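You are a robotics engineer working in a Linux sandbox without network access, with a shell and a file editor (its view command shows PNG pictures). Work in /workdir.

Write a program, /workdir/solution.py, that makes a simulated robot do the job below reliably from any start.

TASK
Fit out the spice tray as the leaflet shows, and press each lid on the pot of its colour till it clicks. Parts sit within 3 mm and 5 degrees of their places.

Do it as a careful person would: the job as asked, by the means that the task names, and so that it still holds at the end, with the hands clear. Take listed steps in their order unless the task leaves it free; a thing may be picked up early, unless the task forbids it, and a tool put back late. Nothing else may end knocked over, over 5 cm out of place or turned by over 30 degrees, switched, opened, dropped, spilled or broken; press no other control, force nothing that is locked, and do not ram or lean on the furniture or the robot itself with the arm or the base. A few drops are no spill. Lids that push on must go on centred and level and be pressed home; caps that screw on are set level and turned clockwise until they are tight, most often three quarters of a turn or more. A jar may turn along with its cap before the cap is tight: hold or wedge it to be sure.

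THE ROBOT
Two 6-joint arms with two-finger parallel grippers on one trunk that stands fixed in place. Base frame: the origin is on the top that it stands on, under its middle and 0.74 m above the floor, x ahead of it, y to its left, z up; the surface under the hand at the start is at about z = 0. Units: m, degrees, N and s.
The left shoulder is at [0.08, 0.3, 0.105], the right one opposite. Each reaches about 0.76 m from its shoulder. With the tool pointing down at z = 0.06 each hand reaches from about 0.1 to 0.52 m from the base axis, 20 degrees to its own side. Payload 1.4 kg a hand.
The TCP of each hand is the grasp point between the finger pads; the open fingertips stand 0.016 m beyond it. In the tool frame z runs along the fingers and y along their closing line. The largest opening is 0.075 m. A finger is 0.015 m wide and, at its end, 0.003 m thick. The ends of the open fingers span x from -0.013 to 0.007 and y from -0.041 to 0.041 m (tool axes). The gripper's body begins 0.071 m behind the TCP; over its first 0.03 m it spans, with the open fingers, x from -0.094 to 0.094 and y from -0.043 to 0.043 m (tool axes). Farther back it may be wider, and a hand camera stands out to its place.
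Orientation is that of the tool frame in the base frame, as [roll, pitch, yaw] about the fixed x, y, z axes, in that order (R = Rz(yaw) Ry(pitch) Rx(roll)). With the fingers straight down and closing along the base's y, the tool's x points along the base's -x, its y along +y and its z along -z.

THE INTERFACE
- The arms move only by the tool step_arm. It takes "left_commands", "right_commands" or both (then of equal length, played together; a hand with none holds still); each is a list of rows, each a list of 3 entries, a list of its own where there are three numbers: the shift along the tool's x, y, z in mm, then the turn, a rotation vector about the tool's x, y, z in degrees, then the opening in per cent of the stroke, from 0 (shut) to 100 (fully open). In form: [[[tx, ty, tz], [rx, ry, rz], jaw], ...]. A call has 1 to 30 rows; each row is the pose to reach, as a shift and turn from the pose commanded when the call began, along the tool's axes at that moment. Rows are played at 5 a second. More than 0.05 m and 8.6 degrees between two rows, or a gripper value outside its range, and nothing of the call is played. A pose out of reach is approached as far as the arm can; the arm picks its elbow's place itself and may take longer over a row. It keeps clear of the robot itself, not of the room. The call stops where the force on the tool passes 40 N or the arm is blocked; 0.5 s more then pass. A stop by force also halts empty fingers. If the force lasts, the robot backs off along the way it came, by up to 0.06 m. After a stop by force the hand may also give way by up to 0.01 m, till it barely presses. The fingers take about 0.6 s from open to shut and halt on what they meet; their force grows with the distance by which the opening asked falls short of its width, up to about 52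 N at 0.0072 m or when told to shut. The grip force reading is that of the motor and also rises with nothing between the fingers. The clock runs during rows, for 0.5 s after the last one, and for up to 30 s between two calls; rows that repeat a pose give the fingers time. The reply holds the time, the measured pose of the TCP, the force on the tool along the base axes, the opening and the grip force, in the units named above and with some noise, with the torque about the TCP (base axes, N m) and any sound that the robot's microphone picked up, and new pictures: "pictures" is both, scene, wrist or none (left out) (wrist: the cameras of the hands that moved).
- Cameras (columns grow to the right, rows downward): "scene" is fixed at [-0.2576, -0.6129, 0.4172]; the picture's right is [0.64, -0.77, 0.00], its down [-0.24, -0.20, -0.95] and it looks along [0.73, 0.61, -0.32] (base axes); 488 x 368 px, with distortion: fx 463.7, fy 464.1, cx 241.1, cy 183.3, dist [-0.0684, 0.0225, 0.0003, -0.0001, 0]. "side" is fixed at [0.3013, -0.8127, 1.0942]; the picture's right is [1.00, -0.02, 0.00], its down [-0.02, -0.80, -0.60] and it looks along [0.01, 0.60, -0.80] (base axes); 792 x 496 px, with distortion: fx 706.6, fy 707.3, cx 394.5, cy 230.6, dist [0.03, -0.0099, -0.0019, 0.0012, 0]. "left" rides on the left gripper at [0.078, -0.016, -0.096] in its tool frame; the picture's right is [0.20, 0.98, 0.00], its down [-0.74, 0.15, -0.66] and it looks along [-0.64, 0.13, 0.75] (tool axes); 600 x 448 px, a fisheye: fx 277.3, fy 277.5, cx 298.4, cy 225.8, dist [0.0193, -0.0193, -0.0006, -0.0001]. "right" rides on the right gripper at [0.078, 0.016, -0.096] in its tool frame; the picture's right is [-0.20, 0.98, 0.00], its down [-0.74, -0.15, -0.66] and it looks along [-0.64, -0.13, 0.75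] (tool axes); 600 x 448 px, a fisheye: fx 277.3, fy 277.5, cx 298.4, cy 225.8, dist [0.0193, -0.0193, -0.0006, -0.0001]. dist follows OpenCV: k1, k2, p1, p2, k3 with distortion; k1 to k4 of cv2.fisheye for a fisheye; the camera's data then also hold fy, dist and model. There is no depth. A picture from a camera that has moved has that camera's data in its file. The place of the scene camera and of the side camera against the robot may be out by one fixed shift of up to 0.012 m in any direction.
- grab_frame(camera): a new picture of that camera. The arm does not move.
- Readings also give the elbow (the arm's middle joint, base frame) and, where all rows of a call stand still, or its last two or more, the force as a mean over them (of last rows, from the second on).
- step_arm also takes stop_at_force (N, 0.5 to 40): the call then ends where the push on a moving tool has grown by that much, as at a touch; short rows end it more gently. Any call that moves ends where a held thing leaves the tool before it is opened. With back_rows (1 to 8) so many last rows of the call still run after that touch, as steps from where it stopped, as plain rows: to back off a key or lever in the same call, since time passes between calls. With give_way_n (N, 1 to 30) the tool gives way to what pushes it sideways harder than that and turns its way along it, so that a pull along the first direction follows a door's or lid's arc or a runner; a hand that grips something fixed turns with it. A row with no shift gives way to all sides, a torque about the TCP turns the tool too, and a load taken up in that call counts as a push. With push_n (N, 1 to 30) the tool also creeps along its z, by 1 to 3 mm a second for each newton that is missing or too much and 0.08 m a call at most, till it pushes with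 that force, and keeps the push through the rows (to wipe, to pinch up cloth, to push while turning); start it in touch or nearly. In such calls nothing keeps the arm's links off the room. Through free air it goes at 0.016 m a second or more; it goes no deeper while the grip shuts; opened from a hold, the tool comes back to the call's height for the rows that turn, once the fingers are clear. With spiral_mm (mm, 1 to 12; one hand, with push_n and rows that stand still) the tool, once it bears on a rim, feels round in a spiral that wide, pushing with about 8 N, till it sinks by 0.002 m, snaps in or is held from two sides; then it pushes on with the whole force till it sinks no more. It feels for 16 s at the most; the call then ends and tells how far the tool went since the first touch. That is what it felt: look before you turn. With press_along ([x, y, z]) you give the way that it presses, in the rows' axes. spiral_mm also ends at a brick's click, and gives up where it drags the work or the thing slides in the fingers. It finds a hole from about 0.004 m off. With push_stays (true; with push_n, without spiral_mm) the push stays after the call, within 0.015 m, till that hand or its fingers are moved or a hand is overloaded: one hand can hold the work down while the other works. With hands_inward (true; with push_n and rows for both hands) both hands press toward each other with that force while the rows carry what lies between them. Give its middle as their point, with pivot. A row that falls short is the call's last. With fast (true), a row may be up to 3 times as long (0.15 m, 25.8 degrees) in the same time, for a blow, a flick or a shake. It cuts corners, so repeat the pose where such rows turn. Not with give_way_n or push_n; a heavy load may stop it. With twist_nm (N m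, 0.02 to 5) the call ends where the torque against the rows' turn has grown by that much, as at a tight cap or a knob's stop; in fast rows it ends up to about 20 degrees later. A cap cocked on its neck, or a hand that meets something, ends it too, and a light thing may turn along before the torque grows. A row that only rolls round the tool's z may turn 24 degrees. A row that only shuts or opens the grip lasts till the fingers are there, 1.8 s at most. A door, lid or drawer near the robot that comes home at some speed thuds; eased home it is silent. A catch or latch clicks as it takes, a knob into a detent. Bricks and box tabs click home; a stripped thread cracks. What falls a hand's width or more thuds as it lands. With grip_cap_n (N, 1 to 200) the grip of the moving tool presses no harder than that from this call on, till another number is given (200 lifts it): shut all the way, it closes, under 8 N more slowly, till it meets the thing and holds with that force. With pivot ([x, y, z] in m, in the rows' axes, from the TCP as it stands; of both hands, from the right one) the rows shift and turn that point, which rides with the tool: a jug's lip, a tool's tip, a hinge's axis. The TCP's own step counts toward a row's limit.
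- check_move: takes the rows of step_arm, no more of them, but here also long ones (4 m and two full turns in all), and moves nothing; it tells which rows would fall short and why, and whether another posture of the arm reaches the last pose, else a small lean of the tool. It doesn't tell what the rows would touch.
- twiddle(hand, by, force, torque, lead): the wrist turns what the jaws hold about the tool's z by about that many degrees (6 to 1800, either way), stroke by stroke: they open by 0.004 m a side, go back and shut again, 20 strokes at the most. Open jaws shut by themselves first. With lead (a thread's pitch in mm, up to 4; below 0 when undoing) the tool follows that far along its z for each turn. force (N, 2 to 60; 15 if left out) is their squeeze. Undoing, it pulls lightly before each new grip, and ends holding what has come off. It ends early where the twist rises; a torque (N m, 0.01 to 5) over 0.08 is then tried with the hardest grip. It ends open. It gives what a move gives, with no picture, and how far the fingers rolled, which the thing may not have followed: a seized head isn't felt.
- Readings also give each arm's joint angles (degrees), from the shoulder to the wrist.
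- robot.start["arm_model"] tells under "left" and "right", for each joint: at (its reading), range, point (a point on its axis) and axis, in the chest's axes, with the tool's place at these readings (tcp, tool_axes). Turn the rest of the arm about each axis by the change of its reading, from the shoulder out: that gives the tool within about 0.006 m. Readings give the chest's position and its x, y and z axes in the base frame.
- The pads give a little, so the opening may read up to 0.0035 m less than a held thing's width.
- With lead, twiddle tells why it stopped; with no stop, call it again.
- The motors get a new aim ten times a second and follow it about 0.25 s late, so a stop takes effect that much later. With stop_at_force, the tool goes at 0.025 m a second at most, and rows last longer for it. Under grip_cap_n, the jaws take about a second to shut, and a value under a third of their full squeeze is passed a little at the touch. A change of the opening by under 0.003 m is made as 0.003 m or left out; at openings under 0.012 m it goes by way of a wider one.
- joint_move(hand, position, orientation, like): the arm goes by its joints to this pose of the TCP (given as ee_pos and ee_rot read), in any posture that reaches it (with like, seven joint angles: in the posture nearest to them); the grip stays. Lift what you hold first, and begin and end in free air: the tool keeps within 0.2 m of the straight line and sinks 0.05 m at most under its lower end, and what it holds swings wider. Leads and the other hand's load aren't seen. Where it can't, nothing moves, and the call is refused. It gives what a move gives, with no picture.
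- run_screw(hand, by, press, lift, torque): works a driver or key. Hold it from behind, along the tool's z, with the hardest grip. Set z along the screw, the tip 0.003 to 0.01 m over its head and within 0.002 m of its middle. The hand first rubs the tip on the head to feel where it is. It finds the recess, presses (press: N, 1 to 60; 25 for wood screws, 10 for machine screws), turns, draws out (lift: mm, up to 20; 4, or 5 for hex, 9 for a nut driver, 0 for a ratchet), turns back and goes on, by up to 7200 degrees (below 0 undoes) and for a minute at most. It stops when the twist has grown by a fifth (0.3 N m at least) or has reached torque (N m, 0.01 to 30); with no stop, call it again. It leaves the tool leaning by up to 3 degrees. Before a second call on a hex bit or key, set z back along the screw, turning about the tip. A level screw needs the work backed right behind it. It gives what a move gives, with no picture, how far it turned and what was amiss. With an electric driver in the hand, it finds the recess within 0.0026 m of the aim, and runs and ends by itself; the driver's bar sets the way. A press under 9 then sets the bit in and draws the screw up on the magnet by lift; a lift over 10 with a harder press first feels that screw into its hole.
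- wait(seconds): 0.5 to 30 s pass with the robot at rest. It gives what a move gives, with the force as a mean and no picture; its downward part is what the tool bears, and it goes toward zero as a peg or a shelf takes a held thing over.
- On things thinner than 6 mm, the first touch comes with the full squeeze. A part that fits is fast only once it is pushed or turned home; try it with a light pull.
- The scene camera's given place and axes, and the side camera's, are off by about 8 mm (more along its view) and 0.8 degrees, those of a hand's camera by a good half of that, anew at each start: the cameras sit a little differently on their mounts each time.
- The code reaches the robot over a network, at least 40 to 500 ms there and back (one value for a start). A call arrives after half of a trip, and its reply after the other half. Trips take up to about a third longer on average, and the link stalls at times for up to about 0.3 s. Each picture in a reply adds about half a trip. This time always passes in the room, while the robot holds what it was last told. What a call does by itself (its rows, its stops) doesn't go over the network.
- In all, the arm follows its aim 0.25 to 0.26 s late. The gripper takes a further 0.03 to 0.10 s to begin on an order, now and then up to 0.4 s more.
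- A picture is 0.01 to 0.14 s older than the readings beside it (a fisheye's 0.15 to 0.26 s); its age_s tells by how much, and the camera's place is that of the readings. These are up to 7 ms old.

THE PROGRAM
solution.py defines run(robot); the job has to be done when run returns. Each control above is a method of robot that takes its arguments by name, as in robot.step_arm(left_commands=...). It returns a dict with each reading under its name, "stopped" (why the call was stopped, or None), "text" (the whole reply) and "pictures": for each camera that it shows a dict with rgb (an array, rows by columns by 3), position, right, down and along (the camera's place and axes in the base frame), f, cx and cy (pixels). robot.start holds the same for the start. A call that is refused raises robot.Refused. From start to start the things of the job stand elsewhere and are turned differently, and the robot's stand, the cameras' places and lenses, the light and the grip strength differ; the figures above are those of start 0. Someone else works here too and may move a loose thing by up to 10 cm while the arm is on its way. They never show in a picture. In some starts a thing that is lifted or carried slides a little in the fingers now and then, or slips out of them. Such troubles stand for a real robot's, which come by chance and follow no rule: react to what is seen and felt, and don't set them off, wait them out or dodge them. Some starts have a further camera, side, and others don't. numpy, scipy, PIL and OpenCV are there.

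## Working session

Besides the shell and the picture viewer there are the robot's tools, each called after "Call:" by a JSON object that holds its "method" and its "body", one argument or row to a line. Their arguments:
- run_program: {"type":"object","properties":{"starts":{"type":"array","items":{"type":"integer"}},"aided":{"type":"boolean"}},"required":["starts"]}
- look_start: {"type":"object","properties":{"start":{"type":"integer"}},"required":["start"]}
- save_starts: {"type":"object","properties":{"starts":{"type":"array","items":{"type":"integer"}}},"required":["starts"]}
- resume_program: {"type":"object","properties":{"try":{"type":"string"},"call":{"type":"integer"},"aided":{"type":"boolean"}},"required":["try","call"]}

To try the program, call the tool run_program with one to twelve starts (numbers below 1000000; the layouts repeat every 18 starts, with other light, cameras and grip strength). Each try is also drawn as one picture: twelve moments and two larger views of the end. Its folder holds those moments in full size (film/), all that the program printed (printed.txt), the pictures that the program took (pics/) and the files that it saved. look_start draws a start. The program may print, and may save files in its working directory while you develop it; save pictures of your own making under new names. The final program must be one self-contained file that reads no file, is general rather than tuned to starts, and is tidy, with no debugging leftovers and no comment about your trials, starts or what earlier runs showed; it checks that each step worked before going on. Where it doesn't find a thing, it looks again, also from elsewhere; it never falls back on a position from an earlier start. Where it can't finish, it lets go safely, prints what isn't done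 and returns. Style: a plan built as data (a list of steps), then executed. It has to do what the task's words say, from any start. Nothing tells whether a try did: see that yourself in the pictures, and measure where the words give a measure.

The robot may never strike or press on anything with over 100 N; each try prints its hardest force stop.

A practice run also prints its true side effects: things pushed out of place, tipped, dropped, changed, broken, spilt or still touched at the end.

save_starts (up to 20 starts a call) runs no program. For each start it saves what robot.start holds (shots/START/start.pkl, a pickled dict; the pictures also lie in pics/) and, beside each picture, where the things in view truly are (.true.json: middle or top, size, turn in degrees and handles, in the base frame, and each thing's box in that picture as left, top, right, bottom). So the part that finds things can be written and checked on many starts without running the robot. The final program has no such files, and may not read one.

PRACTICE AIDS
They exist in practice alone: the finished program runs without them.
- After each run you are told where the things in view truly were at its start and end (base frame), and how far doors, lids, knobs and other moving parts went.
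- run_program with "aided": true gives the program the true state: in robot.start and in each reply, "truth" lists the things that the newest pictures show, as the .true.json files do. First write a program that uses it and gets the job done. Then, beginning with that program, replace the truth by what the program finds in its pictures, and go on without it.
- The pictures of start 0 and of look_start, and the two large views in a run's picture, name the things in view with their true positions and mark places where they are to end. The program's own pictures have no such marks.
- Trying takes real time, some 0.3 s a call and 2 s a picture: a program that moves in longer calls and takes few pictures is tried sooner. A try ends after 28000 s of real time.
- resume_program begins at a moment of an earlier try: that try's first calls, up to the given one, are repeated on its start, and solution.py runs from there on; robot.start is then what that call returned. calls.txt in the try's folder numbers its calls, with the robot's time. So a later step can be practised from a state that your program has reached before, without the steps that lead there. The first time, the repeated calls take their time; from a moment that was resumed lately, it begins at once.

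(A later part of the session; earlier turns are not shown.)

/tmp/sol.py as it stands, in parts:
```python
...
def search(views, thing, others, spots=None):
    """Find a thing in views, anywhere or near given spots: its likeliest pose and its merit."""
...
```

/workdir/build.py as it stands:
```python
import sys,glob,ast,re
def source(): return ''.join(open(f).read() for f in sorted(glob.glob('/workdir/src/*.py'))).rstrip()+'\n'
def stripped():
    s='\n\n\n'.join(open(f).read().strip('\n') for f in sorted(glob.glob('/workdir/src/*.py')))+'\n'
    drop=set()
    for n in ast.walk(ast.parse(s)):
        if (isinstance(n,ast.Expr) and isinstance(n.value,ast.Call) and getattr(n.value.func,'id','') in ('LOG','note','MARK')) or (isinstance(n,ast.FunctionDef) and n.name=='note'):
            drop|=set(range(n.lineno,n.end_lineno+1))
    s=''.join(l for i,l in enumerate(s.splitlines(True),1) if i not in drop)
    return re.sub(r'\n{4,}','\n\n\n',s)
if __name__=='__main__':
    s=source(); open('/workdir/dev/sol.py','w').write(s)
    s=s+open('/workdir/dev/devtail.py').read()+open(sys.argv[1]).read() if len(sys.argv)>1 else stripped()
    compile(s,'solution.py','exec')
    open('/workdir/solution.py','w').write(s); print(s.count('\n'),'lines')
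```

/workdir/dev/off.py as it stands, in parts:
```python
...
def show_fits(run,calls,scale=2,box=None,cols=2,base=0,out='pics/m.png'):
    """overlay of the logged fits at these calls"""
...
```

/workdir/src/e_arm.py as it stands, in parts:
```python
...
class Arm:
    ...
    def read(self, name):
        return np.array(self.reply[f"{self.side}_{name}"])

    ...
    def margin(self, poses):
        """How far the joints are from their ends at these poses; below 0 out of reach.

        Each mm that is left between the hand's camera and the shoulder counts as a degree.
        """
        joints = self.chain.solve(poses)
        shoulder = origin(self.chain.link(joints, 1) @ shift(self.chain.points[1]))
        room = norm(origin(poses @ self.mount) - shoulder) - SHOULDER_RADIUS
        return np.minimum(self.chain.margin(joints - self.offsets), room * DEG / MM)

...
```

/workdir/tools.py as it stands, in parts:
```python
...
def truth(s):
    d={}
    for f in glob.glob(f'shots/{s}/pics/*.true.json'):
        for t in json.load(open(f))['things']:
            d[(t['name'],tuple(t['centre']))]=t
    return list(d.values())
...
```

```bash
cd /workdir; grep -n "green lid" runs/043_start113/dev.txt | head -5; awk '/plan green lid/{f=1} f{print}' runs/043_start113/dev.txt | head -150 | cut -c1-170
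```

```text
19:[18 t60] stock green lid [325. 322.  30.] tilt 9 [0.44]
292:[266 t543] find green lid [320. 321.  28.] tilt 1 [0.51]
293:[268 t0] plan green lid ('left', np.float64(1.8))
294:[269 t549] confirm green lid l moved [-0.5  1.1 -0.8 -0.   0.5  0. ] z 15.7 tilt 1.9 [0.54 0.49]
295:[270 t551] confirm green lid l moved [ 1.2 -0.4 -1.5 -0.1  0.3  0. ] z 14.3 tilt 2.2 [0.53 0.46]
[268 t0] plan green lid ('left', np.float64(1.8))
[269 t549] confirm green lid l moved [-0.5  1.1 -0.8 -0.   0.5  0. ] z 15.7 tilt 1.9 [0.54 0.49]
[270 t551] confirm green lid l moved [ 1.2 -0.4 -1.5 -0.1  0.3  0. ] z 14.3 tilt 2.2 [0.53 0.46]
[272 t554] grasp miss [ 0.07  0.01  2.27 -0.   -0.06  0.45] width 0.014 60.0
[273 t555] load green lid l moved [ 1.2  0.1 -2.  -0.  -0.8 -0. ] z 49.2 tilt 1.6 [0.78]
[273 t555] put 1.2218996404521896
[274 t560] tray tray l moved [ 2.7 -0.8  2.6 -0.3  0.  -0. ] z 2.2 tilt 0.1 [0.87]
[274 t560] load green lid l moved [ 0.5 -0.  -0.5  0.  -0.5  0. ] z 85.7 tilt 0.5 [0.78]
[274 t560] measure [ 2.02 -2.21 38.35  0.17 -0.36  0.04] F [-1.2  2.1 -0.7]
[275 t562] tray tray l moved [-0.2  0.3  0.3 -0.  -0.2  0.2] z 2.5 tilt 0.2 [0.85]
[275 t562] load green lid l moved [ 0. -0.  0. -0.  0. -0.] z 78.1 tilt 0.4 [0.8]
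[275 t562] measure [ 2.17 -0.01 30.39 -0.33 -0.35 -0.13] F [ 0.5 -0.3  0.4]
[275 t562] placed green pot l moved [ 0.5  0.1  0.   0.  -0.   0. ] z 10.7 tilt 0.2 [0.75]
[276 t564] tray tray l moved [-0.1 -0.6  0.5  0.  -0.1 -0.1] z 3.0 tilt 0.3 [0.9]
[276 t564] load green lid l moved [ 0.  0.  0. -0. -0. -0.] z 62.0 tilt 0.3 [0.51]
[276 t564] measure [-0.33 -0.59 13.76 -0.61  0.07 -0.17] F [ 0.6 -1.7  0.2]
[278 t567] tray tray l moved [0.3 0.3 0.2 0.1 0.1 0. ] z 3.2 tilt 0.2 [0.89]
[278 t567] load green lid l moved [ 1.1  0.  -0.2 -0.  16.9  0. ] z 56.4 tilt 16.9 [0.51]
[278 t567] measure [-4.77 -0.06  8.1  -0.12 16.83 -0.18] F [ 1.  -0.7 -0.8]
[281 t572] tray tray l moved [-1.3 -1.  -1.  -0.3  0.  -0.2] z 2.1 tilt 0.5 [0.71]
[281 t572] load green lid l moved [ -1.7  -0.1  -0.1   0.  -14.5  -0. ] z 56.3 tilt 14.2 [0.66]
[281 t572] measure [  2.88   1.16   8.67   0.61 -13.9    0.25] F [ 0.  -0.3 -0.6]
[285 t578] tray tray l moved [-0.1 -0.6  0.2  0.3  0.  -0. ] z 2.4 tilt 0.2 [0.9]
[285 t578] load green lid l moved [ 1.7  0.1 -0.1 -0.  14.1  0. ] z 56.7 tilt 13.8 [0.57]
[285 t578] measure [-4.95 -0.44  9.16 -0.   13.84  0.12] F [-0.6  0.7 -0.3]
[289 t584] tray tray l moved [ 0.4  0.6 -0.4 -0.   0.1  0.2] z 1.9 tilt 0.2 [0.68]
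[289 t584] load green lid l moved [ -1.1  -0.1  -0.1   0.  -15.6  -0. ] z 56.5 tilt 15.8 [0.79]
[289 t584] measure [  5.05  -0.29   9.39   0.3  -15.7   -0.17] F [ 0.5 -0.2 -0.4]
[290 t589] press 2 [ 1.1 -1.9  3.1] False [-0.79 -0.17 -2.69 -0.04 -0.17  0.02]
[291 t590] tray tray l moved [-0.3 -0.4 -0.4 -0.1 -0.   0. ] z 1.5 tilt 0.3 [0.68]
[291 t590] load green lid l moved [-0.   0.   0.  -0.  -0.2 -0. ] z 51.2 tilt 16.1 [0.62]
[291 t590] measure [  4.69  -0.36   4.27   0.13 -15.82  -0.19] F [ 0.5 -1.7  2.5]
[296 t601] tray tray l moved [ 0.2  0.1  1.3  0.1 -0.2 -0.1] z 2.8 tilt 0.3 [0.88]
[296 t601] load green lid l moved [-0.   0.1  0.  -0.  -0.  -0. ] z 54.0 tilt 0.3 [0.5]
[296 t601] measure [ 0.34 -0.38  5.88 -0.09 -0.21  0.05] F [ 0.4 -0.5  0.7]
[297 t603] press 2 [-0.1 -0.1  3.4] False [-0.53 -1.4  -4.52 -0.47 -0.02 -0.01]
[298 t604] tray tray l moved [-0.2 -0.1 -0.9  0.   0.   0.1] z 1.9 tilt 0.2 [0.9]
[298 t604] load green lid l moved [-0.1  0.  -0.2  0.  -6.9  0. ] z 51.8 tilt 7.2 [0.6]
[298 t604] measure [ 4.72 -0.92  4.69  0.52 -7.08  0.05] F [0.4 1.5 4.7]
[303 t611] tray tray l moved [ 0.7  1.   1.4 -0.   0.  -0. ] z 3.3 tilt 0.2 [0.77]
[303 t611] load green lid l moved [ 0. -0. -0. -0.  0. -0.] z 54.8 tilt 0.2 [0.64]
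[303 t611] measure [ 1.75 -0.27  6.31 -0.14 -0.06  0.09] F [ 0.  -0.9  1.8]
[306 t615] tray tray l moved [ 0.7  0.9  0.2  0.  -0.1  0.1] z 3.5 tilt 0.3 [0.76]
[306 t615] load green lid l moved [ 0.  0.  0. -0.  0. -0.] z 55.1 tilt 0.1 [0.65]
[306 t615] measure [ 1.55 -0.14  6.25 -0.25 -0.06 -0.04] F [0.5 0.3 0.5]
[313 t622] tray tray l moved [-0.4 -0.6 -0.3  0.   0.1  0. ] z 3.2 tilt 0.2 [0.78]
[313 t622] load green lid l moved [-0.  0.  0. -0.  0. -0.] z 57.6 tilt 0.4 [0.67]
[313 t622] measure [-1.05  0.43  9.12  0.15 -0.04  0.1 ] F [-0.2  0.7  0. ]
[317 t627] tray tray l moved [-1.  -0.4  0.1  0.  -0.1 -0.2] z 3.4 tilt 0.3 [0.76]
[317 t627] load green lid l moved [ 0.  0.  0. -0.  0. -0.] z 55.2 tilt 0.3 [0.61]
[317 t627] measure [-1.37  1.19  6.65 -0.2   0.33  0.17] F [-0.6  1.7  0.3]
[318 t629] press 2 [-0.2 -0.4  6. ] False [ 0.62  1.02 -5.56 -0.77  0.26  0.1 ]
[319 t630] tray tray l moved [ 0.4 -0.4 -0.9 -0.2  0.1  0. ] z 2.4 tilt 0.3 [0.76]
[319 t630] load green lid l moved [ 0.  0.  0. -0.  0. -0.] z 54.1 tilt 1.0 [0.6]
[319 t630] measure [ 3.7   1.58  6.23  0.64  0.39 -0.07] F [ 0.5 -1.6  5.4]
[327 t639] tray tray l moved [0.5 1.7 1.  0.2 0.  0.2] z 3.5 tilt 0.2 [0.81]
[327 t639] load green lid l moved [ 1.9 -0.  -2.2  0.  -0.7  0. ] z 57.9 tilt 1.1 [0.61]
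[327 t639] measure [ 0.94  0.33  9.31  0.13 -1.02 -0.03] F [ 0.  -0.7  0.5]
[328 t642] press 2 [-0.6  0.4  2. ] False [ 0.02 -0.67 -1.86  0.08 -0.18  0.06]
[329 t643] tray tray l moved [-0.1 -0.9 -0.5 -0.1 -0.1 -0.1] z 3.0 tilt 0.4 [0.79]
[329 t643] load green lid l moved [ 0.  0. -0. -0. -0. -0.] z 52.1 tilt 1.1 [0.67]
[329 t643] measure [-3.22 -0.71  3.72 -0.14 -1.04 -0.16] F [0.  0.8 1.9]
[333 t648] tray tray l moved [-0.4 -0.4  0.3  0.1  0.  -0.2] z 3.3 tilt 0.3 [0.76]
[333 t648] load green lid l moved [-0.8 -0.1  1.1  0.   8.1  0. ] z 56.1 tilt 8.1 [0.7]
[333 t648] measure [-2.05  0.46  7.54  0.17  8.06  0.26] F [ 0.2 -0.8  1.4]
[338 t654] tray tray l moved [ 0.2  0.5 -0.6 -0.1  0.1  0.2] z 2.7 tilt 0.3 [0.87]
[338 t654] load green lid l moved [ 0.   0.1  0.  -0.  -0.  -0. ] z 56.9 tilt 0.3 [0.54]
[338 t654] measure [ 1.5  -0.29  8.87 -0.02 -0.09 -0.33] F [-1.2  0.1 -0.7]
[347 t663] tray tray l moved [ 0.4  0.   0.  -0.   0.   0. ] z 2.7 tilt 0.3 [0.9]
[347 t663] load green lid l moved [ 0. -0.  0. -0.  0. -0.] z 54.2 tilt 0.1 [0.48]
[347 t663] measure [-0.59 -0.94  6.18 -0.22  0.04 -0.35] F [-0.2 -0.9  1. ]
[353 t670] tray tray l moved [-0.1 -0.1 -0.   0.1  0.  -0.1] z 2.7 tilt 0.2 [0.88]
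[353 t670] load green lid l moved [-0.2 -0.   0.1  0.  -2.3  0. ] z 55.2 tilt 2.4 [0.6]
[353 t670] measure [ 0.16 -0.17  7.29  0.08 -2.35  0.11] F [ 0.   0.3 -0.6]
[354 t672] press 2 [-0.3 -1.6  6.1] False [-0.49  0.67 -5.31 -0.68 -0.15  0.13]
[355 t673] tray tray l moved [-0.5 -0.6 -0.5 -0.1  0.  -0. ] z 2.2 tilt 0.3 [0.91]
[355 t673] load green lid l moved [ 0.  0.  0. -0.  0. -0.] z 53.3 tilt 2.7 [0.57]
[355 t673] measure [-0.03  3.63  5.77  0.75 -2.39 -0.06] F [ 0.7 -2.1  5.2]
[361 t680] tray tray l moved [0.  0.3 0.9 0.1 0.  0. ] z 3.1 tilt 0.2 [0.9]
[361 t680] load green lid l moved [ 0.  0.  0. -0.  0. -0.] z 55.2 tilt 0.2 [0.61]
[361 t680] measure [ 0.3  -0.14  6.91 -0.05 -0.08 -0.2 ] F [ 1.2  0.  -0.3]
[362 t683] press 2 [ 0.  -1.4  5.4] False [-0.26 -0.44 -5.83 -0.31  0.19  0.21]
[363 t684] tray tray l moved [ 0.3 -0.4 -0.8 -0.2 -0.   0.1] z 2.3 tilt 0.4 [0.82]
[363 t684] load green lid l moved [ 0. -0.  0. -0. -0. -0.] z 53.4 tilt 0.5 [0.62]
[363 t684] measure [ 0.55 -3.13  5.72  0.22  0.27 -0.3 ] F [ 0.3 -1.6  5.7]
[364 t686] SETBACK the green lid does not go on its pot
[367 t689] load green lid l moved [-0.8  0.   1.3  0.   0.8  0. ] z 95.9 tilt 1.2 [0.72]
[369 t692] put 1.5286287862911159
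[370 t693] tray tray l moved [ 0.8  1.6 -0.1  0.2  0.3  0. ] z 2.2 tilt 0.1 [0.84]
[370 t693] load green lid l moved [ 0. -0.  0. -0.  0. -0.] z 89.6 tilt 0.8 [0.82]
[370 t693] measure [ 2.8   0.19 42.34  0.85  0.25 -0.25] F [-1.4  0.1 -0.1]
[371 t695] tray tray l moved [-0.4 -0.5  0.3 -0.1 -0.3  0. ] z 2.5 tilt 0.3 [0.9]
[371 t695] load green lid l moved [ 0.1 -0.  -0.3  0.   0.1  0. ] z 75.2 tilt 0.3 [0.75]
[371 t695] measure [-0.43 -0.14 27.46 -0.57 -0.02 -0.14] F [-0.2 -0.5  0.2]
[371 t695] placed green pot l moved [ 1.8  3.1 -0.  -0.  -0.  -0. ] z 10.8 tilt 0.3 [0.7]
[372 t698] tray tray l moved [-0.1  0.3  0.6  0.1 -0.  -0. ] z 3.1 tilt 0.2 [0.92]
[372 t698] load green lid l moved [ 1.7  0.  -2.1  0.  -5.7  0. ] z 61.3 tilt 5.6 [0.63]
[372 t698] measure [-0.26 -1.42 13.03 -0.66 -5.64  0.22] F [ 0.7 -0.4 -1.9]
[376 t703] tray tray l moved [-0.8 -1.2  0.1 -0.1  0.2 -0.2] z 3.2 tilt 0.1 [0.9]
[376 t703] load green lid l moved [ 0.  0.  0. -0. -0. -0.] z 57.6 tilt 0.2 [0.57]
[376 t703] measure [-1.9   0.44  9.2   0.09  0.14  0.06] F [-0.8 -0.1  0.1]
[378 t706] tray tray l moved [ 0.1 -0.   0.   0.  -0.1  0.1] z 3.3 tilt 0.2 [0.82]
[378 t706] load green lid l moved [-0.3 -0.  -0.3  0.  -3.4  0. ] z 57.7 tilt 3.4 [0.72]
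[378 t706] measure [ 0.81  0.24  9.21  0.16 -3.36  0.06] F [-0.1  0.9 -0.2]
[379 t708] press 2 [ 0.5 -0.2  4.6] False [-0.01 -0.09 -2.72 -0.17  0.06 -0.28]
[380 t710] tray tray l moved [-0.4 -0.4 -0.5 -0.2 -0.1 -0. ] z 2.8 tilt 0.4 [0.78]
[380 t710] load green lid l moved [ 0.  0. -0. -0.  0. -0.] z 51.5 tilt 3.5 [0.62]
[380 t710] measure [ 0.82  0.05  3.3  -0.03 -3.36  0.2 ] F [ 0.9 -1.   4.3]
[384 t715] tray tray l moved [ 0.2  0.6  0.3  0.2  0.4 -0.1] z 3.0 tilt 0.2 [0.75]
[384 t715] load green lid l moved [ 0.  0.  0. -0.  0. -0.] z 57.3 tilt 0.5 [0.61]
[384 t715] measure [ 0.54  0.17  9.22  0.55 -0.07 -0.04] F [0.  0.9 0.1]
[385 t718] press 2 [-0.7  1.2  1.7] False [ 1.09  0.08 -4.69  0.01  0.34 -0.05]
[386 t719] tray tray l moved [-0.2 -1.  -0.4 -0.2 -0.1  0.1] z 2.6 tilt 0.3 [0.76]
[386 t719] load green lid l moved [ 0.  0.  0. -0.  0. -0.] z 53.0 tilt 0.5 [0.51]
[386 t719] measure [ 2.36 -0.26  5.11  0.28  0.56  0.03] F [-1.  -0.2  2.6]
[393 t726] tray tray l moved [ 1.   1.5  0.4  0.2 -0.   0.1] z 3.1 tilt 0.1 [0.76]
[393 t726] load green lid l moved [-0.6 -0.   0.7  0.   2.1  0. ] z 57.1 tilt 1.9 [0.71]
[393 t726] measure [ 2.01  0.2   8.98  0.36  1.97 -0.13] F [ 0.7 -1.4  2.4]
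[395 t729] tray tray l moved [ 0.4  0.7 -0.4 -0.1 -0.   0.1] z 2.7 tilt 0.2 [0.76]
[395 t729] load green lid l moved [ 0.  0. -0. -0. -0. -0.] z 56.3 tilt 0.5 [0.71]
[395 t729] measure [ 1.74  0.32  8.38  0.32  0.31 -0.24] F [ 0.1 -0.5  3.3]
[401 t735] tray tray l moved [-0.1  0.4  0.3  0.2 -0.   0. ] z 3.0 tilt 0.1 [0.77]
[401 t735] load green lid l moved [-0. -0. -0. -0.  0. -0.] z 56.3 tilt 0.4 [0.68]
[401 t735] measure [ 0.84  0.34  8.25 -0.09 -0.39  0.15] F [-1.5 -0.7  3.2]
[402 t738] press 2 [-0.8 -1.2  7.5] False [ 0.15  0.39 -7.4  -0.5  -0.19 -0.14]
[403 t739] tray tray l moved [-0.2 -0.9 -0.8 -0.2 -0.1  0.1] z 2.2 tilt 0.3 [0.75]
[403 t739] load green lid l moved [ 0. -0. -0. -0.  0. -0.] z 55.3 tilt 0.8 [0.68]
[403 t739] measure [ 5.36  0.73  7.76  0.35 -0.29 -0.01] F [-1.2 -0.2  7.5]
[412 t749] tray tray l moved [ 0.   0.5  1.4  0.2  0.  -0.1] z 3.6 tilt 0.2 [0.83]
[412 t749] load green lid l moved [ 0.9 -0.1  0.   0.   5.2  0. ] z 55.7 tilt 5.0 [0.73]
[412 t749] measure [-1.64 -0.03  6.95  0.08  4.99  0.17] F [ 0.5 -0.3 -1.6]
[414 t752] tray tray l moved [ 0.1 -0.1 -0.6 -0.   0.   0.1] z 3.0 tilt 0.2 [0.89]
[414 t752] load green lid l moved [-0.1  0.1 -0.5 -0.  -6.6 -0. ] z 58.2 tilt 6.5 [0.64]
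[414 t752] measure [ 1.14 -0.42 10.07  0.02 -6.44 -0.  ] F [ 0.2 -0.6  0.8]
[419 t758] tray tray l moved [-0.7  0.   0.4  0.  -0.1 -0.1] z 3.4 tilt 0.2 [0.78]
[419 t758] load green lid l moved [ 0.  0. -0. -0.  0. -0.] z 56.1 tilt 0.2 [0.58]
[419 t758] measure [-0.4   0.8   7.49 -0.08 -0.03  0.33] F [-0.2  0.9  0.4]
[420 t760] press 2 [ 0.9 -0.5  4.9] False [-1.37  0.8  -4.03 -0.39 -0.27 -0.03]
[421 t762] tray tray l moved [-0.1 -1.1 -0.7 -0.1  0.  -0.1] z 2.7 tilt 0.3 [0.75]
[421 t762] load green lid l moved [-0.  -0.1  0.5  0.   6.2  0. ] z 51.5 tilt 6.1 [0.62]
[421 t762] measure [-3.71  1.18  3.54  0.22  6.08  0.2 ] F [ 0.  -0.2  4.3]
[425 t767] tray tray l moved [0.9 0.9 0.3 0.  0.1 0.2] z 3.0 tilt 0.2 [0.91]
[425 t767] load green lid l moved [-0.8  0.1 -0.2 -0.  -7.9 -0. ] z 55.6 tilt 7.8 [0.64]
[425 t767] measure [ 3.69 -0.74  7.41  0.15 -7.7   0.06] F [ 0.4 -1.8  0. ]
[429 t773] tray tray l moved [-0.9 -0.5  0.8  0.  -0.1 -0.2] z 3.8 tilt 0.2 [0.76]
[429 t773] load green lid l moved [ 0.7 -0.1 -1.4  0.  -4.5  0. ] z 58.1 tilt 4.6 [0.63]
[429 t773] measure [-0.4   1.2   9.16 -0.1  -4.62  0.16] F [ 0.2 -0.4  0.4]
[432 t777] tray tray l moved [-0.1  0.4  0.2  0.1  0.4 -0. ] z 3.9 tilt 0.2 [0.74]
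[432 t777] load green lid l moved [ 0.   0.1 -0.  -0.  -0.  -0. ] z 56.9 tilt 0.1 [0.48]
[432 t777] measure [0.42 0.11 8.06 0.3  0.09 0.02] F [-0.5  1.1 -0.9]
```

```bash
cd /workdir && cat > /tmp/v1.py <<'E'
import sys; sys.path.insert(0,'/workdir/dev')
from off import *
show_fits('043_start113',[275,276,278,281,285,289],scale=3,box=(200,170,400,330),cols=3)
E
python /tmp/v1.py; cd dev; sed -e 's/return np.minimum(self.chain.margin(joints - self.offsets), room \* DEG \/ MM)/X/' -n ../src/e_arm.py; cat > /tmp/t17.py <<'E'
import sys; sys.path.insert(0,'/workdir/dev')
import off, sol
sol.SHOULDER_RADIUS=-1
sys.argv=['x','17']
exec(open('/workdir/dev/t_plan.py').read())
E
python /tmp/t17.py; python - <<'E'
import sys; sys.path.insert(0,'/workdir/dev')
from off import *
for t in truth(17): print(t['name'],np.array(t['centre'])*1000,t.get('tilt'),t['yaw'])
E
grep -n "yellow pot" /workdir/runs/042_start107/dev.txt | head -20 | cut -c1-160;  grep -n "shove\|detour\|veto" /workdir/runs/042_start107/dev.txt | head
```

```text
17 2s ld:l-0/1 sd:l-5/1 sd:l-10/1 gp:r-10/0 yellow pot STUCK rp:r-30/3 bp:r-0/1 op:l40/10 bp:r-20/2 gl:l-10/2 yl:l10/4 rl:l-0/2 bl:l-10/2 ol:l-0/2 bl:l-40/7
spice tray [348.  60.  18.] 0 -90.0
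long divider [446. 305.  32.] 0 -90.0
short divider [403. 305.  32.] 0 -90.0
short divider [489. 305.  32.] 0 -90.0
red spice pot [ 413. -176.   39.] 0 -171.0
yellow spice pot [ 550. -165.   22.] 90 -84.0
green spice pot [356. -77.  39.] 0 104.0
blue spice pot [ 382. -253.   39.] 0 -113.0
orange spice pot [484.  -3.  22.] 90 3.0
black spice pot [ 270. -180.   28.] 30 -179.0
red pot lid [319. 189.  30.] 0 -173.0
yellow pot lid [216. 187.  21.] 54 139.0
green pot lid [338. 305.  30.] 0 -90.0
blue pot lid [328. 436.  22.] 59 74.0
orange pot lid [249. 403.  30.] 0 -12.0
black pot lid [241. 278.  30.] 0 -66.0
7:[18 t66] stock yellow pot [ 554. -180.   22.] tilt 86 [0.56]
29:[34 t152] stock yellow pot [ 553. -180.   21.] tilt 105 [0.53]
46:[47 t222] stock yellow pot [ 550. -181.   23.] tilt 105 [0.53]
220:[178 t545] find yellow pot [ 550. -183.   23.] tilt 89 [0.7]
221:[178 t545] plan yellow pot None
222:[180 t0] detour yellow pot ('right', np.float64(41.3), 0.044, 0.06)
223:[181 t550] confirm yellow pot r moved [ 3.6 -0.3 -3.  -0.1  1.7  0.3] z 19.8 tilt 90.3 [0.75 0.64]
224:[182 t552] confirm yellow pot r moved [ 0.   1.2 -0.3 -0.   0.3  0.1] z 19.6 tilt 90.7 [0.87 0.72]
226:[186 t558] load yellow pot r moved [1.5 0.1 0.4 0.  0.3 0. ] z 47.4 tilt 91.8 [0.84]
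228:[187 t564] load yellow pot r moved [-0.8 -0.1  0.9 -0.  -0.3 -0. ] z 58.3 tilt 89.7 [0.85]
229:[195 t586] find yellow pot [149.  -9.  26.] tilt 91 [0.54]
230:[195 t586] plan yellow pot None
231:[197 t0] detour yellow pot ('left', np.float64(3.1), 0.044, 0.06)
232:[198 t596] confirm yellow pot l moved [ 0.8 -3.2 -1.  -0.  -0.   1.2] z 25.8 tilt 91.0 [0.82 0.01]
233:[199 t598] confirm yellow pot l moved [-0.6 -0.6  0.2  0.   0.   0.3] z 26.0 tilt 91.0 [0.83 0.  ]
235:[202 t603] load yellow pot l moved [-0.9  0.   0.1  0.  -2.3  0. ] z 62.0 tilt 93.1 [0.87]
237:[203 t609] load yellow pot l moved [ 0. -0.  0. -0.  0. -0.] z 36.7 tilt 0.6 [0.78]
238:[212 t633] find yellow pot [236.   0.  24.] tilt 1 [0.49]
239:[215 t0] plan yellow pot ('left', np.float64(0.7))
240:[216 t649] confirm yellow pot l moved [ 1.5 -2.8 -1.  -0.8 -0.1  0. ] z 2.2 tilt 1.3 [0.64 0.46]
222:[180 t0] detour yellow pot ('right', np.float64(41.3), 0.044, 0.06)
231:[197 t0] detour yellow pot ('left', np.float64(3.1), 0.044, 0.06)
288:[281 t0] detour orange pot ('left', np.float64(5.3), 0.044, 0.06)
316:[321 t0] detour blue pot ('right', np.float64(10.0), 0.044, 0.06)
374:[398 t0] veto left 3.542354848611499
```

View /workdir/pics/m.png

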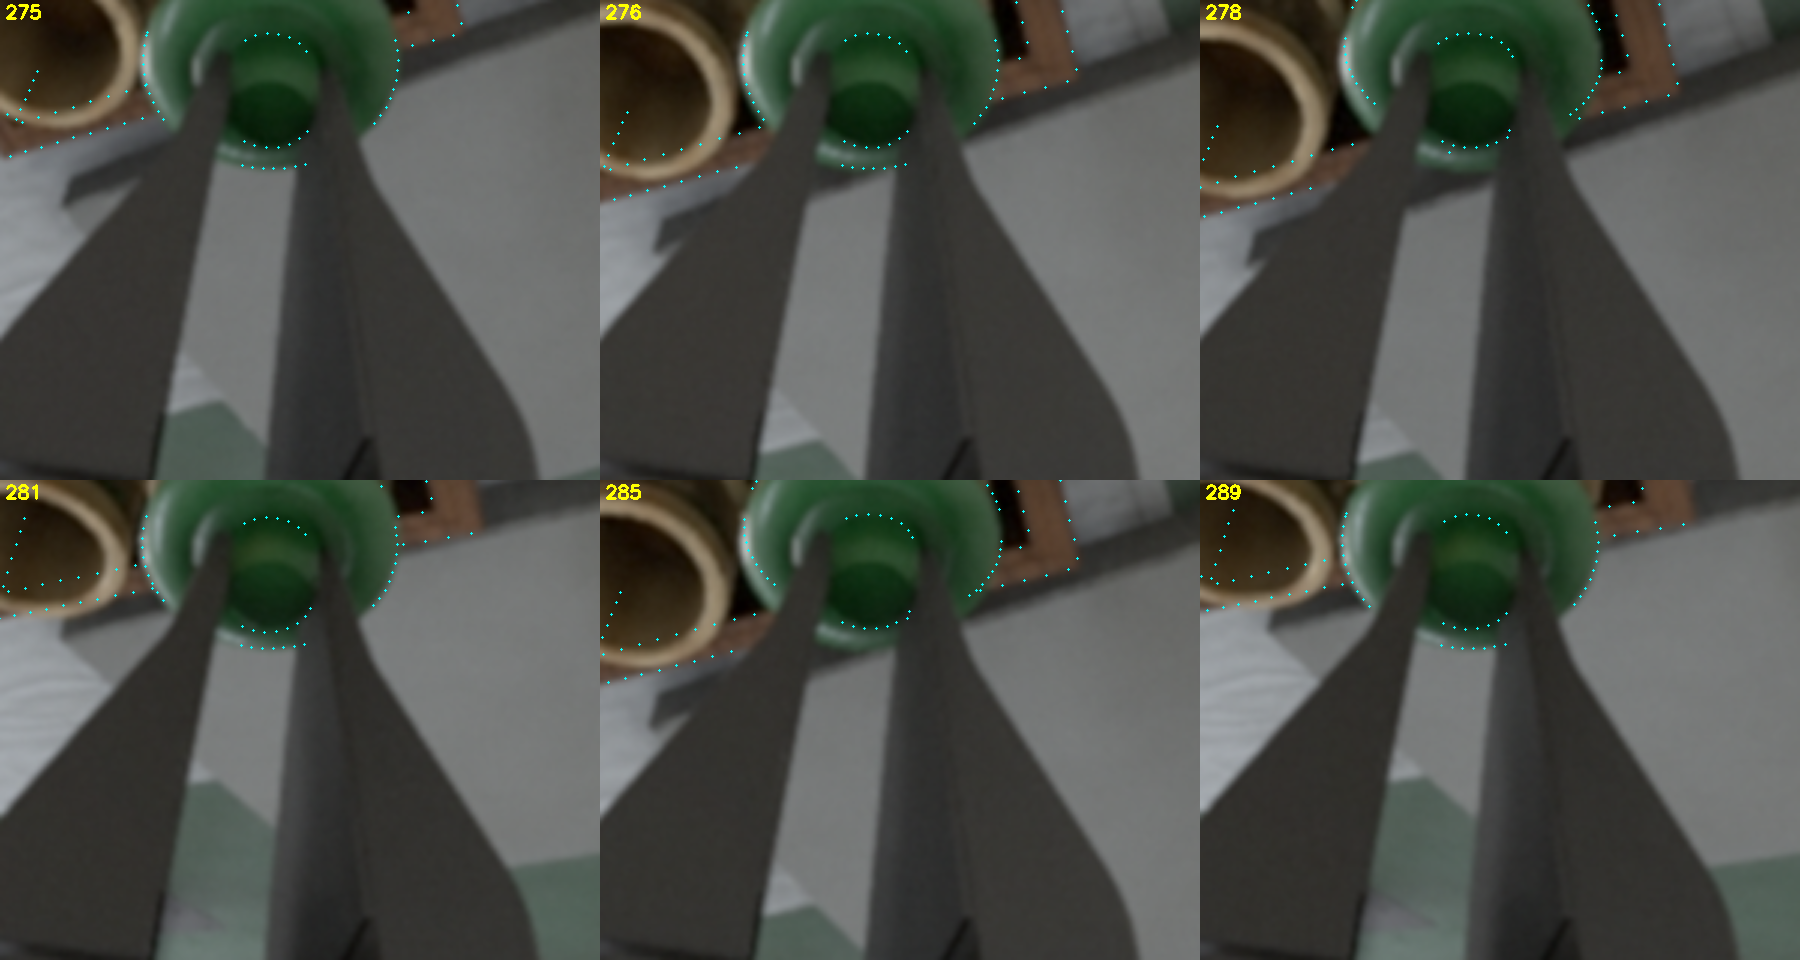

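```bash
cd /workdir && cat > /tmp/v1.py <<'E'
import sys; sys.path.insert(0,'/workdir/dev')
from off import *
show_fits('043_start113',[275,276,278,281,296,298],scale=4,box=(215,105,365,245),cols=3)
E
python /tmp/v1.py
```

```text
(no output)
```

View /workdir/pics/m.png

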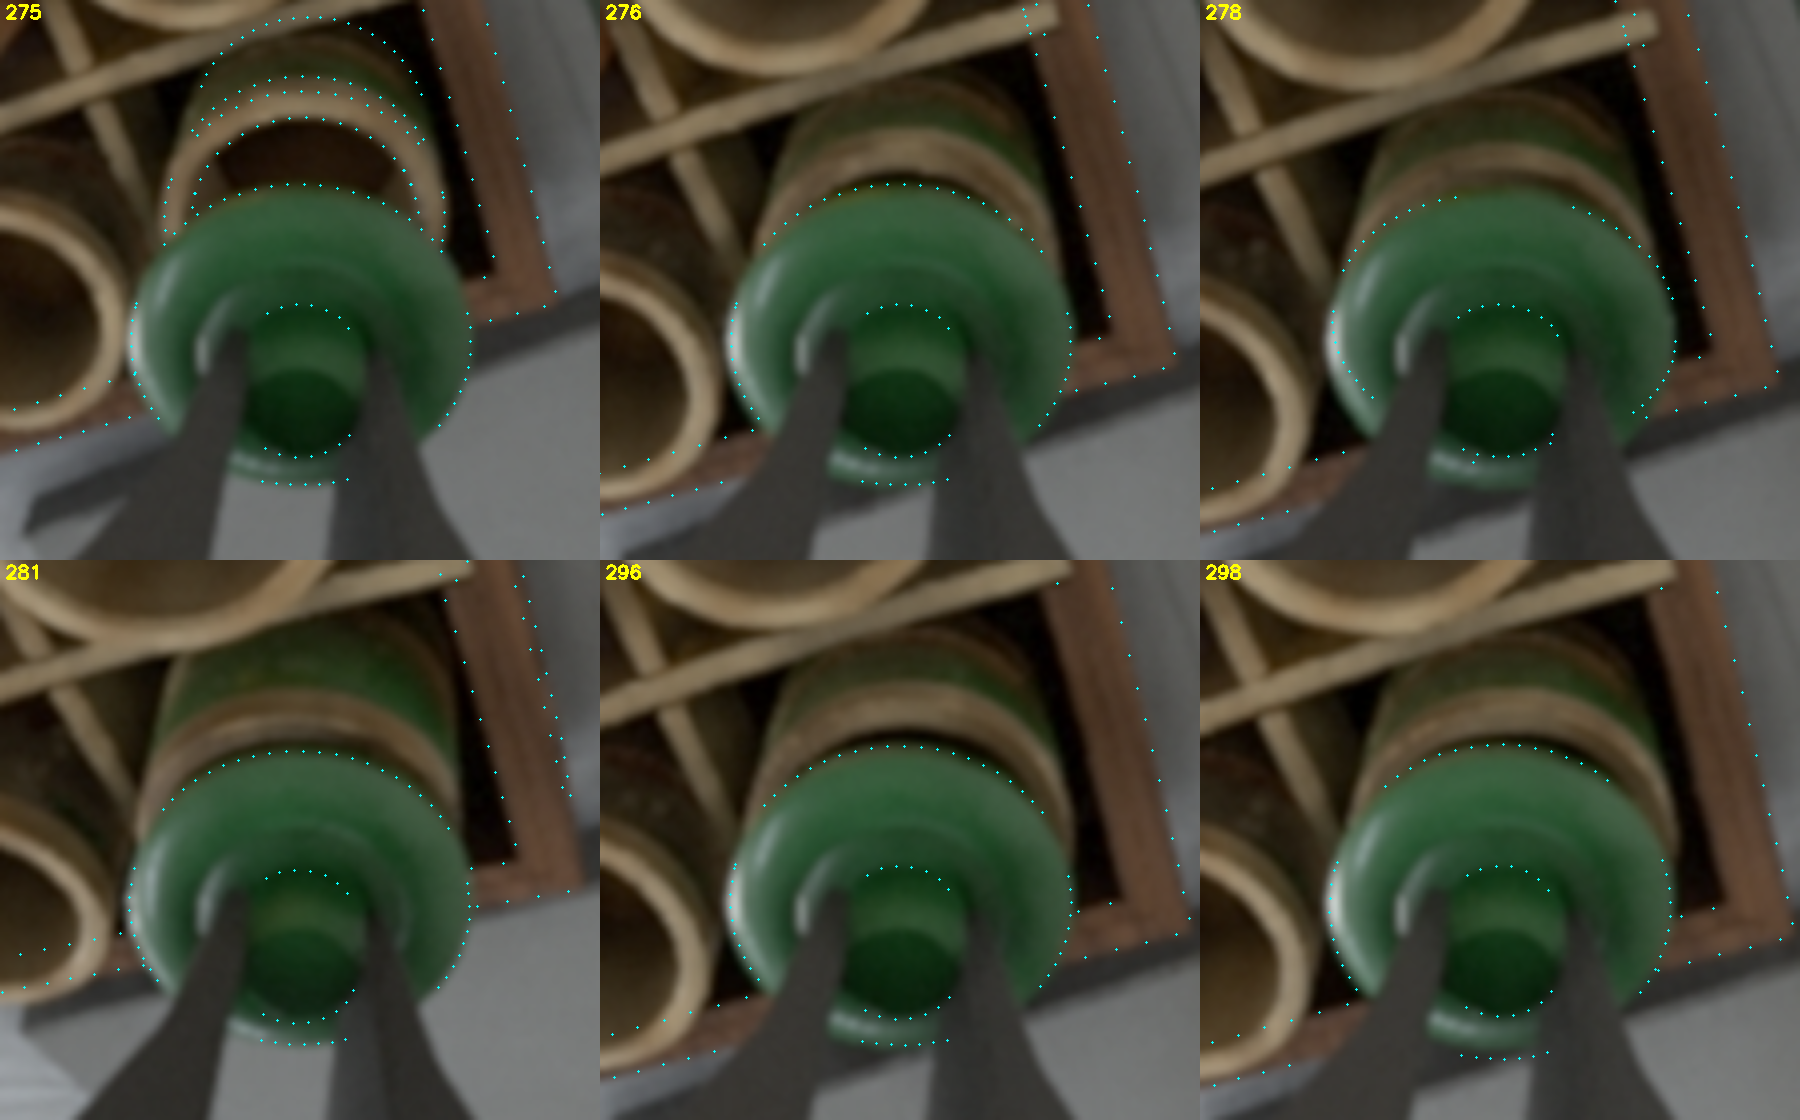

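```bash
cd /workdir && cat > /tmp/st.py <<'E'
import glob,re,numpy as np
rows=[]
for d in sorted(glob.glob('runs/04[023]_start*')):
    L=open(d+'/dev.txt').read().splitlines(); cur=None
    for i,l in enumerate(L):
        m=re.search(r'placed (\w+) pot (\w) moved \[(.*?)\].*\[([\d. ]+)\]',l)
        if m and i>1 and 'lid' in L[i-2] and 'load' in L[i-2]:
            cur=dict(run=d[5:],col=m[1],arm=m[2],mv=np.array(m[3].split(),float)[:2],sup=float(m[4].split()[0]),land=[],leaps=0,looks=0,ok=False); rows.append(cur); continue
        if cur:
            if ' load ' in l:
                v=np.array(re.search(r'moved \[(.*?)\]',l)[1].split(),float); cur['looks']+=1; cur['leaps']+= abs(v[4])>4
            if 'press 2 ' in l and i+3<len(L) and 'measure' in L[i+3]:
                cur['land'].append(np.array(re.search(r'measure \[(.*?)\]',L[i+3])[1].split(),float)[[0,1,2,4]].round(1).tolist())
            if re.search(r'press 2[16]',l) and 'True' in l: cur['ok']=True; cur=None
            elif 'SETBACK' in l: cur=None
print(len(rows),'first try',sum(r['ok'] and len(r['land'])==1 for r in rows))
for r in rows:
    if len(r['land'])!=1 or not r['ok'] or r['sup']<.4 or r['leaps']: print(r['run'],r['col'],r['arm'],r['mv'],r['sup'],r['ok'],'leaps',r['leaps'],'/',r['looks'],r['land'])
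z=np.array([r['land'][-1] for r in rows if r['ok'] and r['land']]); print(np.percentile(z,[2,10,50,90,98],axis=0))
print(np.percentile([r['sup'] for r in rows],[2,10,25,50]))
E
python /tmp/st.py | cut -c1-260
```

```text
130 first try 118
040_start53 green l [-0.1  0.3] 0.72 True leaps 1 / 5 [[0.0, -0.0, 2.2, -8.0]]
040_start53 blue l [0.2 0.3] 0.63 True leaps 2 / 4 [[0.8, -0.2, 2.8, -29.8]]
040_start58 green l [-0.4  0.8] 0.6 True leaps 0 / 7 [[-1.7, -0.8, 5.4, 0.2], [0.1, -0.3, 0.3, -1.7]]
040_start58 orange l [ 0. -0.] 0.0 True leaps 0 / 3 [[-1.1, 0.3, 2.3, 0.6]]
040_start75 black l [-0.  0.] 0.6 True leaps 0 / 8 [[-1.0, -0.1, 3.9, 0.2], [1.1, 0.6, -0.5, 0.5]]
040_start75 orange l [-0.4 -0. ] 0.69 True leaps 1 / 3 [[-0.0, -0.2, 1.6, 4.2]]
040_start75 blue l [0.2 0.4] 0.71 True leaps 1 / 5 [[-0.5, -0.3, 1.4, 0.8]]
040_start78 red l [-0.3  0.2] 0.71 True leaps 1 / 3 [[0.2, 0.5, 1.8, -2.8]]
040_start78 black l [-0.4  0.4] 0.57 True leaps 1 / 6 [[-1.2, 0.3, 5.5, -0.2], [3.0, 0.4, 0.3, -3.8]]
042_start104 black r [-0.5 -0.4] 0.63 True leaps 1 / 6 [[-2.0, -0.2, 3.8, 2.2], [1.0, 0.1, 0.5, -2.0]]
042_start104 orange r [ 0.2 -0.2] 0.7 True leaps 1 / 3 [[0.2, 0.8, 1.9, 7.4]]
042_start105 green l [-0.2  0.3] 0.64 True leaps 1 / 6 [[-6.0, 2.5, 1.6, 4.5]]
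042_start105 black l [-1.   2.8] 0.75 False leaps 2 / 15 [[-0.1, 0.1, 6.9, 0.8], [3.3, -0.6, 6.5, 0.6], [5.5, -0.4, 6.8, 0.2], [-4.8, -1.6, 3.4, 0.0], [-0.1, 2.7, 6.4, 0.4], [-0.0, -2.9, 7.1, 7.3]]
042_start107 green l [0.2 0.5] 0.71 True leaps 3 / 4 [[1.1, -0.1, 2.6, -5.8]]
042_start107 black l [0.  0.1] 0.75 True leaps 2 / 6 [[0.6, -1.7, -0.2, 0.2]]
042_start108 green l [-0.5  0.9] 0.57 True leaps 0 / 6 [[-0.8, 0.8, 4.8, -0.2], [2.2, 0.3, -0.1, -2.9]]
042_start109 black l [-0.3  0.5] 0.5 True leaps 1 / 3 [[-5.8, 0.9, 0.6, 10.5]]
042_start110 black l [ 0.5 -0.3] 0.87 False leaps 0 / 19 [[-1.2, -0.6, -3.3, -3.8], [4.1, -2.3, 3.2, -0.1], [5.4, -0.3, 3.7, -0.5], [-3.2, 0.5, 3.4, 1.1], [-1.0, 4.4, 3.8, -2.5], [-0.8, -4.5, 3.7, -0.1]]
042_start110 orange l [0. 0.] 0.0 True leaps 0 / 3 [[0.9, -0.1, 3.0, 0.1]]
043_start111 black l [-0.1 -0.6] 0.62 True leaps 0 / 7 [[-1.2, 1.0, 3.7, -0.5], [2.5, 0.0, -1.2, 0.5]]
043_start112 orange l [0. 0.] 0.0 True leaps 0 / 3 [[-1.3, -0.4, 1.9, -0.1]]
043_start113 green l [0.5 0.1] 0.75 False leaps 6 / 22 [[4.7, -0.4, 4.3, -15.8], [4.7, -0.9, 4.7, -7.1], [3.7, 1.6, 6.2, 0.4], [-3.2, -0.7, 3.7, -1.0], [-0.0, 3.6, 5.8, -2.4], [0.6, -3.1, 5.7, 0.3]]
043_start113 green l [1.8 3.1] 0.7 False leaps 7 / 22 [[0.8, 0.0, 3.3, -3.4], [2.4, -0.3, 5.1, 0.6], [5.4, 0.7, 7.8, -0.3], [-3.7, 1.2, 3.5, 6.1], [0.5, 2.8, 7.6, 0.3], [0.7, -3.2, 3.4, -3.4]]
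043_start113 green l [-3.3  0.9] 0.63 True leaps 1 / 4 [[0.7, 1.5, 0.7, -0.3]]
043_start114 green r [-0.4 -0.2] 0.67 True leaps 2 / 6 [[1.7, 0.4, 1.5, 1.2]]
043_start114 orange l [-0.  0.] 0.0 True leaps 0 / 3 [[0.2, 0.3, 2.2, -0.0]]
043_start115 orange l [ 0. -0.] 0.0 True leaps 1 / 13 [[0.5, -0.2, 3.8, -0.3], [4.7, 0.5, 5.8, -0.3], [5.5, -1.2, 6.0, -0.8], [-5.0, 1.0, 5.5, 0.4], [1.3, 1.6, 1.3, -0.3]]
043_start116 black r [0. 0.] 0.0 True leaps 1 / 3 [[-1.6, -0.6, 1.0, 6.2]]
043_start118 black l [-0.4  0.7] 0.59 True leaps 0 / 5 [[-1.7, -0.9, 4.8, 0.0], [3.1, -0.1, -0.1, 0.2]]
043_start118 orange l [0. 0.] 0.0 True leaps 0 / 3 [[-0.0, -0.1, 0.9, 0.0]]
[[-1.85 -1.45 -0.45 -4.8 ]
 [-1.15 -0.6   0.1  -2.3 ]
 [ 0.    0.2   0.9   0.  ]
 [ 1.2   0.95  1.9   0.8 ]
 [ 2.75  1.55  2.7   5.4 ]]
[0.   0.55 0.6  0.65]
```

```bash
cd /workdir && cat dev/devtail.py | head -90; cat build.py | head -60
```

```text
# ======== development only ========
import pickle as _pickle, time as _time, os as _os, types as _types, glob as _glob
np.set_printoptions(precision=2, suppress=True, linewidth=200)
class _Proxy:
    def __init__(s, robot):
        s._r = robot; s.start = robot.start; s.Refused = robot.Refused; s.n = 0
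        s.f = open('log.pk', 'wb'); _pickle.dump(('start', {}, robot.start), s.f)
        s.last = robot.start; DEV['robot'] = s
    def __getattr__(s, name):
        def call(**kw):
            r = getattr(s._r, name)(**kw); s.n += 1; s.last = r
            _pickle.dump((name, kw, r), s.f); s.f.flush()
            if r.get('truth'): TRUTH.update({(t['name'] if t['name'] != 'short divider' else t['name'] + str(i)): t for i, t in enumerate(r['truth'])})
            return r
        return call
TRUTH = {}; DEV = {}
class _P(_pickle.Pickler):
    def persistent_id(s, o):
        if isinstance(o, _Proxy): return ('robot',)
        if isinstance(o, (type, _types.FunctionType)) and globals().get(o.__name__) is o: return ('g', o.__name__)
        if isinstance(o, View): return ('none',)
        if isinstance(o, dict) and 'pictures' in o and 'clock' in o and o['pictures']: return ('v', {k: v for k, v in o.items() if k != 'pictures'})
class _U(_pickle.Unpickler):
    def persistent_load(s, p): return DEV.get('robot') if p[0] == 'robot' else globals()[p[1]] if p[0] == 'g' else p[1] if p[0] == 'v' else None
def checkpoint(tag, state):
    n = DEV['robot'].n
    with open('ck_%s_%d.pk' % (tag, n), 'wb') as f: _P(f).dump((n, state))
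    LOG('checkpoint', tag)
def restore(run, tag):
    f = sorted(_glob.glob('/workdir/runs/%s*/ck_%s_*.pk' % (run, tag)))[0]
    n, state = _U(open(f, 'rb')).load()
    if DEV.get('robot'): DEV['robot'].n = n
    b = state[0]
    if not hasattr(b, 'witness'):
        b.witness = None
        st = _pickle.load(open(_glob.glob('/workdir/runs/%s*/log.pk' % run)[0], 'rb'))[2]
        for a in b.arms: a.chain = Chain(st, a.side)
    for t in b.fixtures + b.parts + [b.tray]:
        t.dropped = getattr(t, 'dropped', False); t.placed = t.placed or t.kind == 'tray'
        t.tried = [x for x in getattr(t, 'tried', []) if isinstance(x, tuple)]
    for t in b.parts + [b.tray]:
        new = make_tray() if t.kind == 'tray' else make_pot(t.colour) if t.kind == 'pot' else make_lid(t.colour) if t.kind == 'lid' else make_divider(t.kind)
        for k, v in new.__dict__.items():
            if k not in ('pose', 'merit', 'placed', 'tried') or k not in t.__dict__: setattr(t, k, v)
    for t in b.fixtures:
        for so in t.solids: so.blunt = False
    for a in b.arms: a.fell_short = False
    return state
def md(s): return np.r_[s[:3] / MM, s[3:] / DEG]
def LOG(*a):
    r = DEV['robot']
    with open('dev.txt', 'a') as f: print('[%d t%.0f]' % (r.n, r.last.get('clock', 0)), *a, file=f)
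def overlay(v, items, scale=2, box=None, g=.75):
    a = (255 * (np.clip(v.image, 0, 255) / 255) ** g).astype(np.uint8); x0, y0, x1, y1 = box or (0, 0, 600, 448)
    x0 = max(0, x0); y0 = max(0, y0)
    a = cv2.resize(a[y0:y1, x0:x1], None, fx=scale, fy=scale, interpolation=cv2.INTER_CUBIC)
    for th, pose, oth in items:
        p, _, _ = visible_edges(v, th, pose, oth)
        for u in v.project(carry(inverse(v.pose) @ pose, p)) if len(p) else ():
            c = (int(round((u[0] - x0 + .5) * scale - .5)), int(round((u[1] - y0 + .5) * scale - .5))); cv2.circle(a, c, 1 if scale > 2 else 0, (0, 255, 255), -1)
    return a
def note(what, thing, view, pose, *scores):
    if 'robot' not in DEV: return
    if what in ('stock', 'find'):
        if what == 'stock' and pose is None: return
        LOG(what, thing.name, None if pose is None else (origin(pose @ shift(thing.middle)) / MM).round(0), None if pose is None else 'tilt %.0f' % (tilt_of(pose) / DEG), np.array(scores)); return
    before = view.tool @ view.arm.grip if what == 'load' else thing.pose
    anchor = frame(view.tool[:3, :3] if what == 'load' else np.eye(3), origin(before @ shift(thing.middle)))
    LOG(what, thing.name, view.arm.side[0], 'moved', md(to_step(inverse(anchor) @ pose @ inverse(before) @ anchor)).round(1), 'z %.1f tilt %.1f' % (pose[2, 3] / MM, tilt_of(pose) / DEG), np.array(scores))
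    with open('fits.pk', 'ab') as f: _pickle.dump((DEV['robot'].n, what, thing.name, view.arm.side, view.pose, view.tool, before, pose, scores), f)
def MARK(bench, plan):
    if 'robot' in DEV: checkpoint('s%d' % (24 - len(plan)), (bench, plan))
def carry_on(robot, run, k, stop=99):
    robot = _Proxy(robot); bench, plan = restore(run, 's%d' % k); plan = plan[-(24 - k):]
    MARK(bench, plan)
    while plan and 24 - len(plan) < stop and persist(bench, plan[0].skill, plan[0]):
        plan.pop(0); MARK(bench, plan)
    persist(bench, withdraw)
def old_plan(bench, k):
    plan = make_plan(); parts = list(dict.fromkeys(s.part for s in plan)); m = dict(zip(parts, bench.parts))
    return [replace(s, part=m[s.part], base=m.get(s.base)) for s in plan][k:]
def go_on(robot, run, tag, k, stop=99):
    robot = _Proxy(robot); bench, _ = restore(run, tag); plan = old_plan(bench, k)
    MARK(bench, plan)
    while plan and 24 - len(plan) < stop and persist(bench, plan[0].skill, plan[0]):
        plan.pop(0); MARK(bench, plan)
    persist(bench, withdraw)
_run = run
import sys,glob,ast,re
def source(): return ''.join(open(f).read() for f in sorted(glob.glob('/workdir/src/*.py'))).rstrip()+'\n'
def stripped():
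    s='\n\n\n'.join(open(f).read().strip('\n') for f in sorted(glob.glob('/workdir/src/*.py')))+'\n'
    drop=set()
    for n in ast.walk(ast.parse(s)):
        if (isinstance(n,ast.Expr) and isinstance(n.value,ast.Call) and getattr(n.value.func,'id','') in ('LOG','note','MARK')) or (isinstance(n,ast.FunctionDef) and n.name=='note'):
            drop|=set(range(n.lineno,n.end_lineno+1))
    s=''.join(l for i,l in enumerate(s.splitlines(True),1) if i not in drop)
    return re.sub(r'\n{4,}','\n\n\n',s)
if __name__=='__main__':
    s=source(); open('/workdir/dev/sol.py','w').write(s)
    s=s+open('/workdir/dev/devtail.py').read()+open(sys.argv[1]).read() if len(sys.argv)>1 else stripped()
    compile(s,'solution.py','exec')
    open('/workdir/solution.py','w').write(s); print(s.count('\n'),'lines')
```

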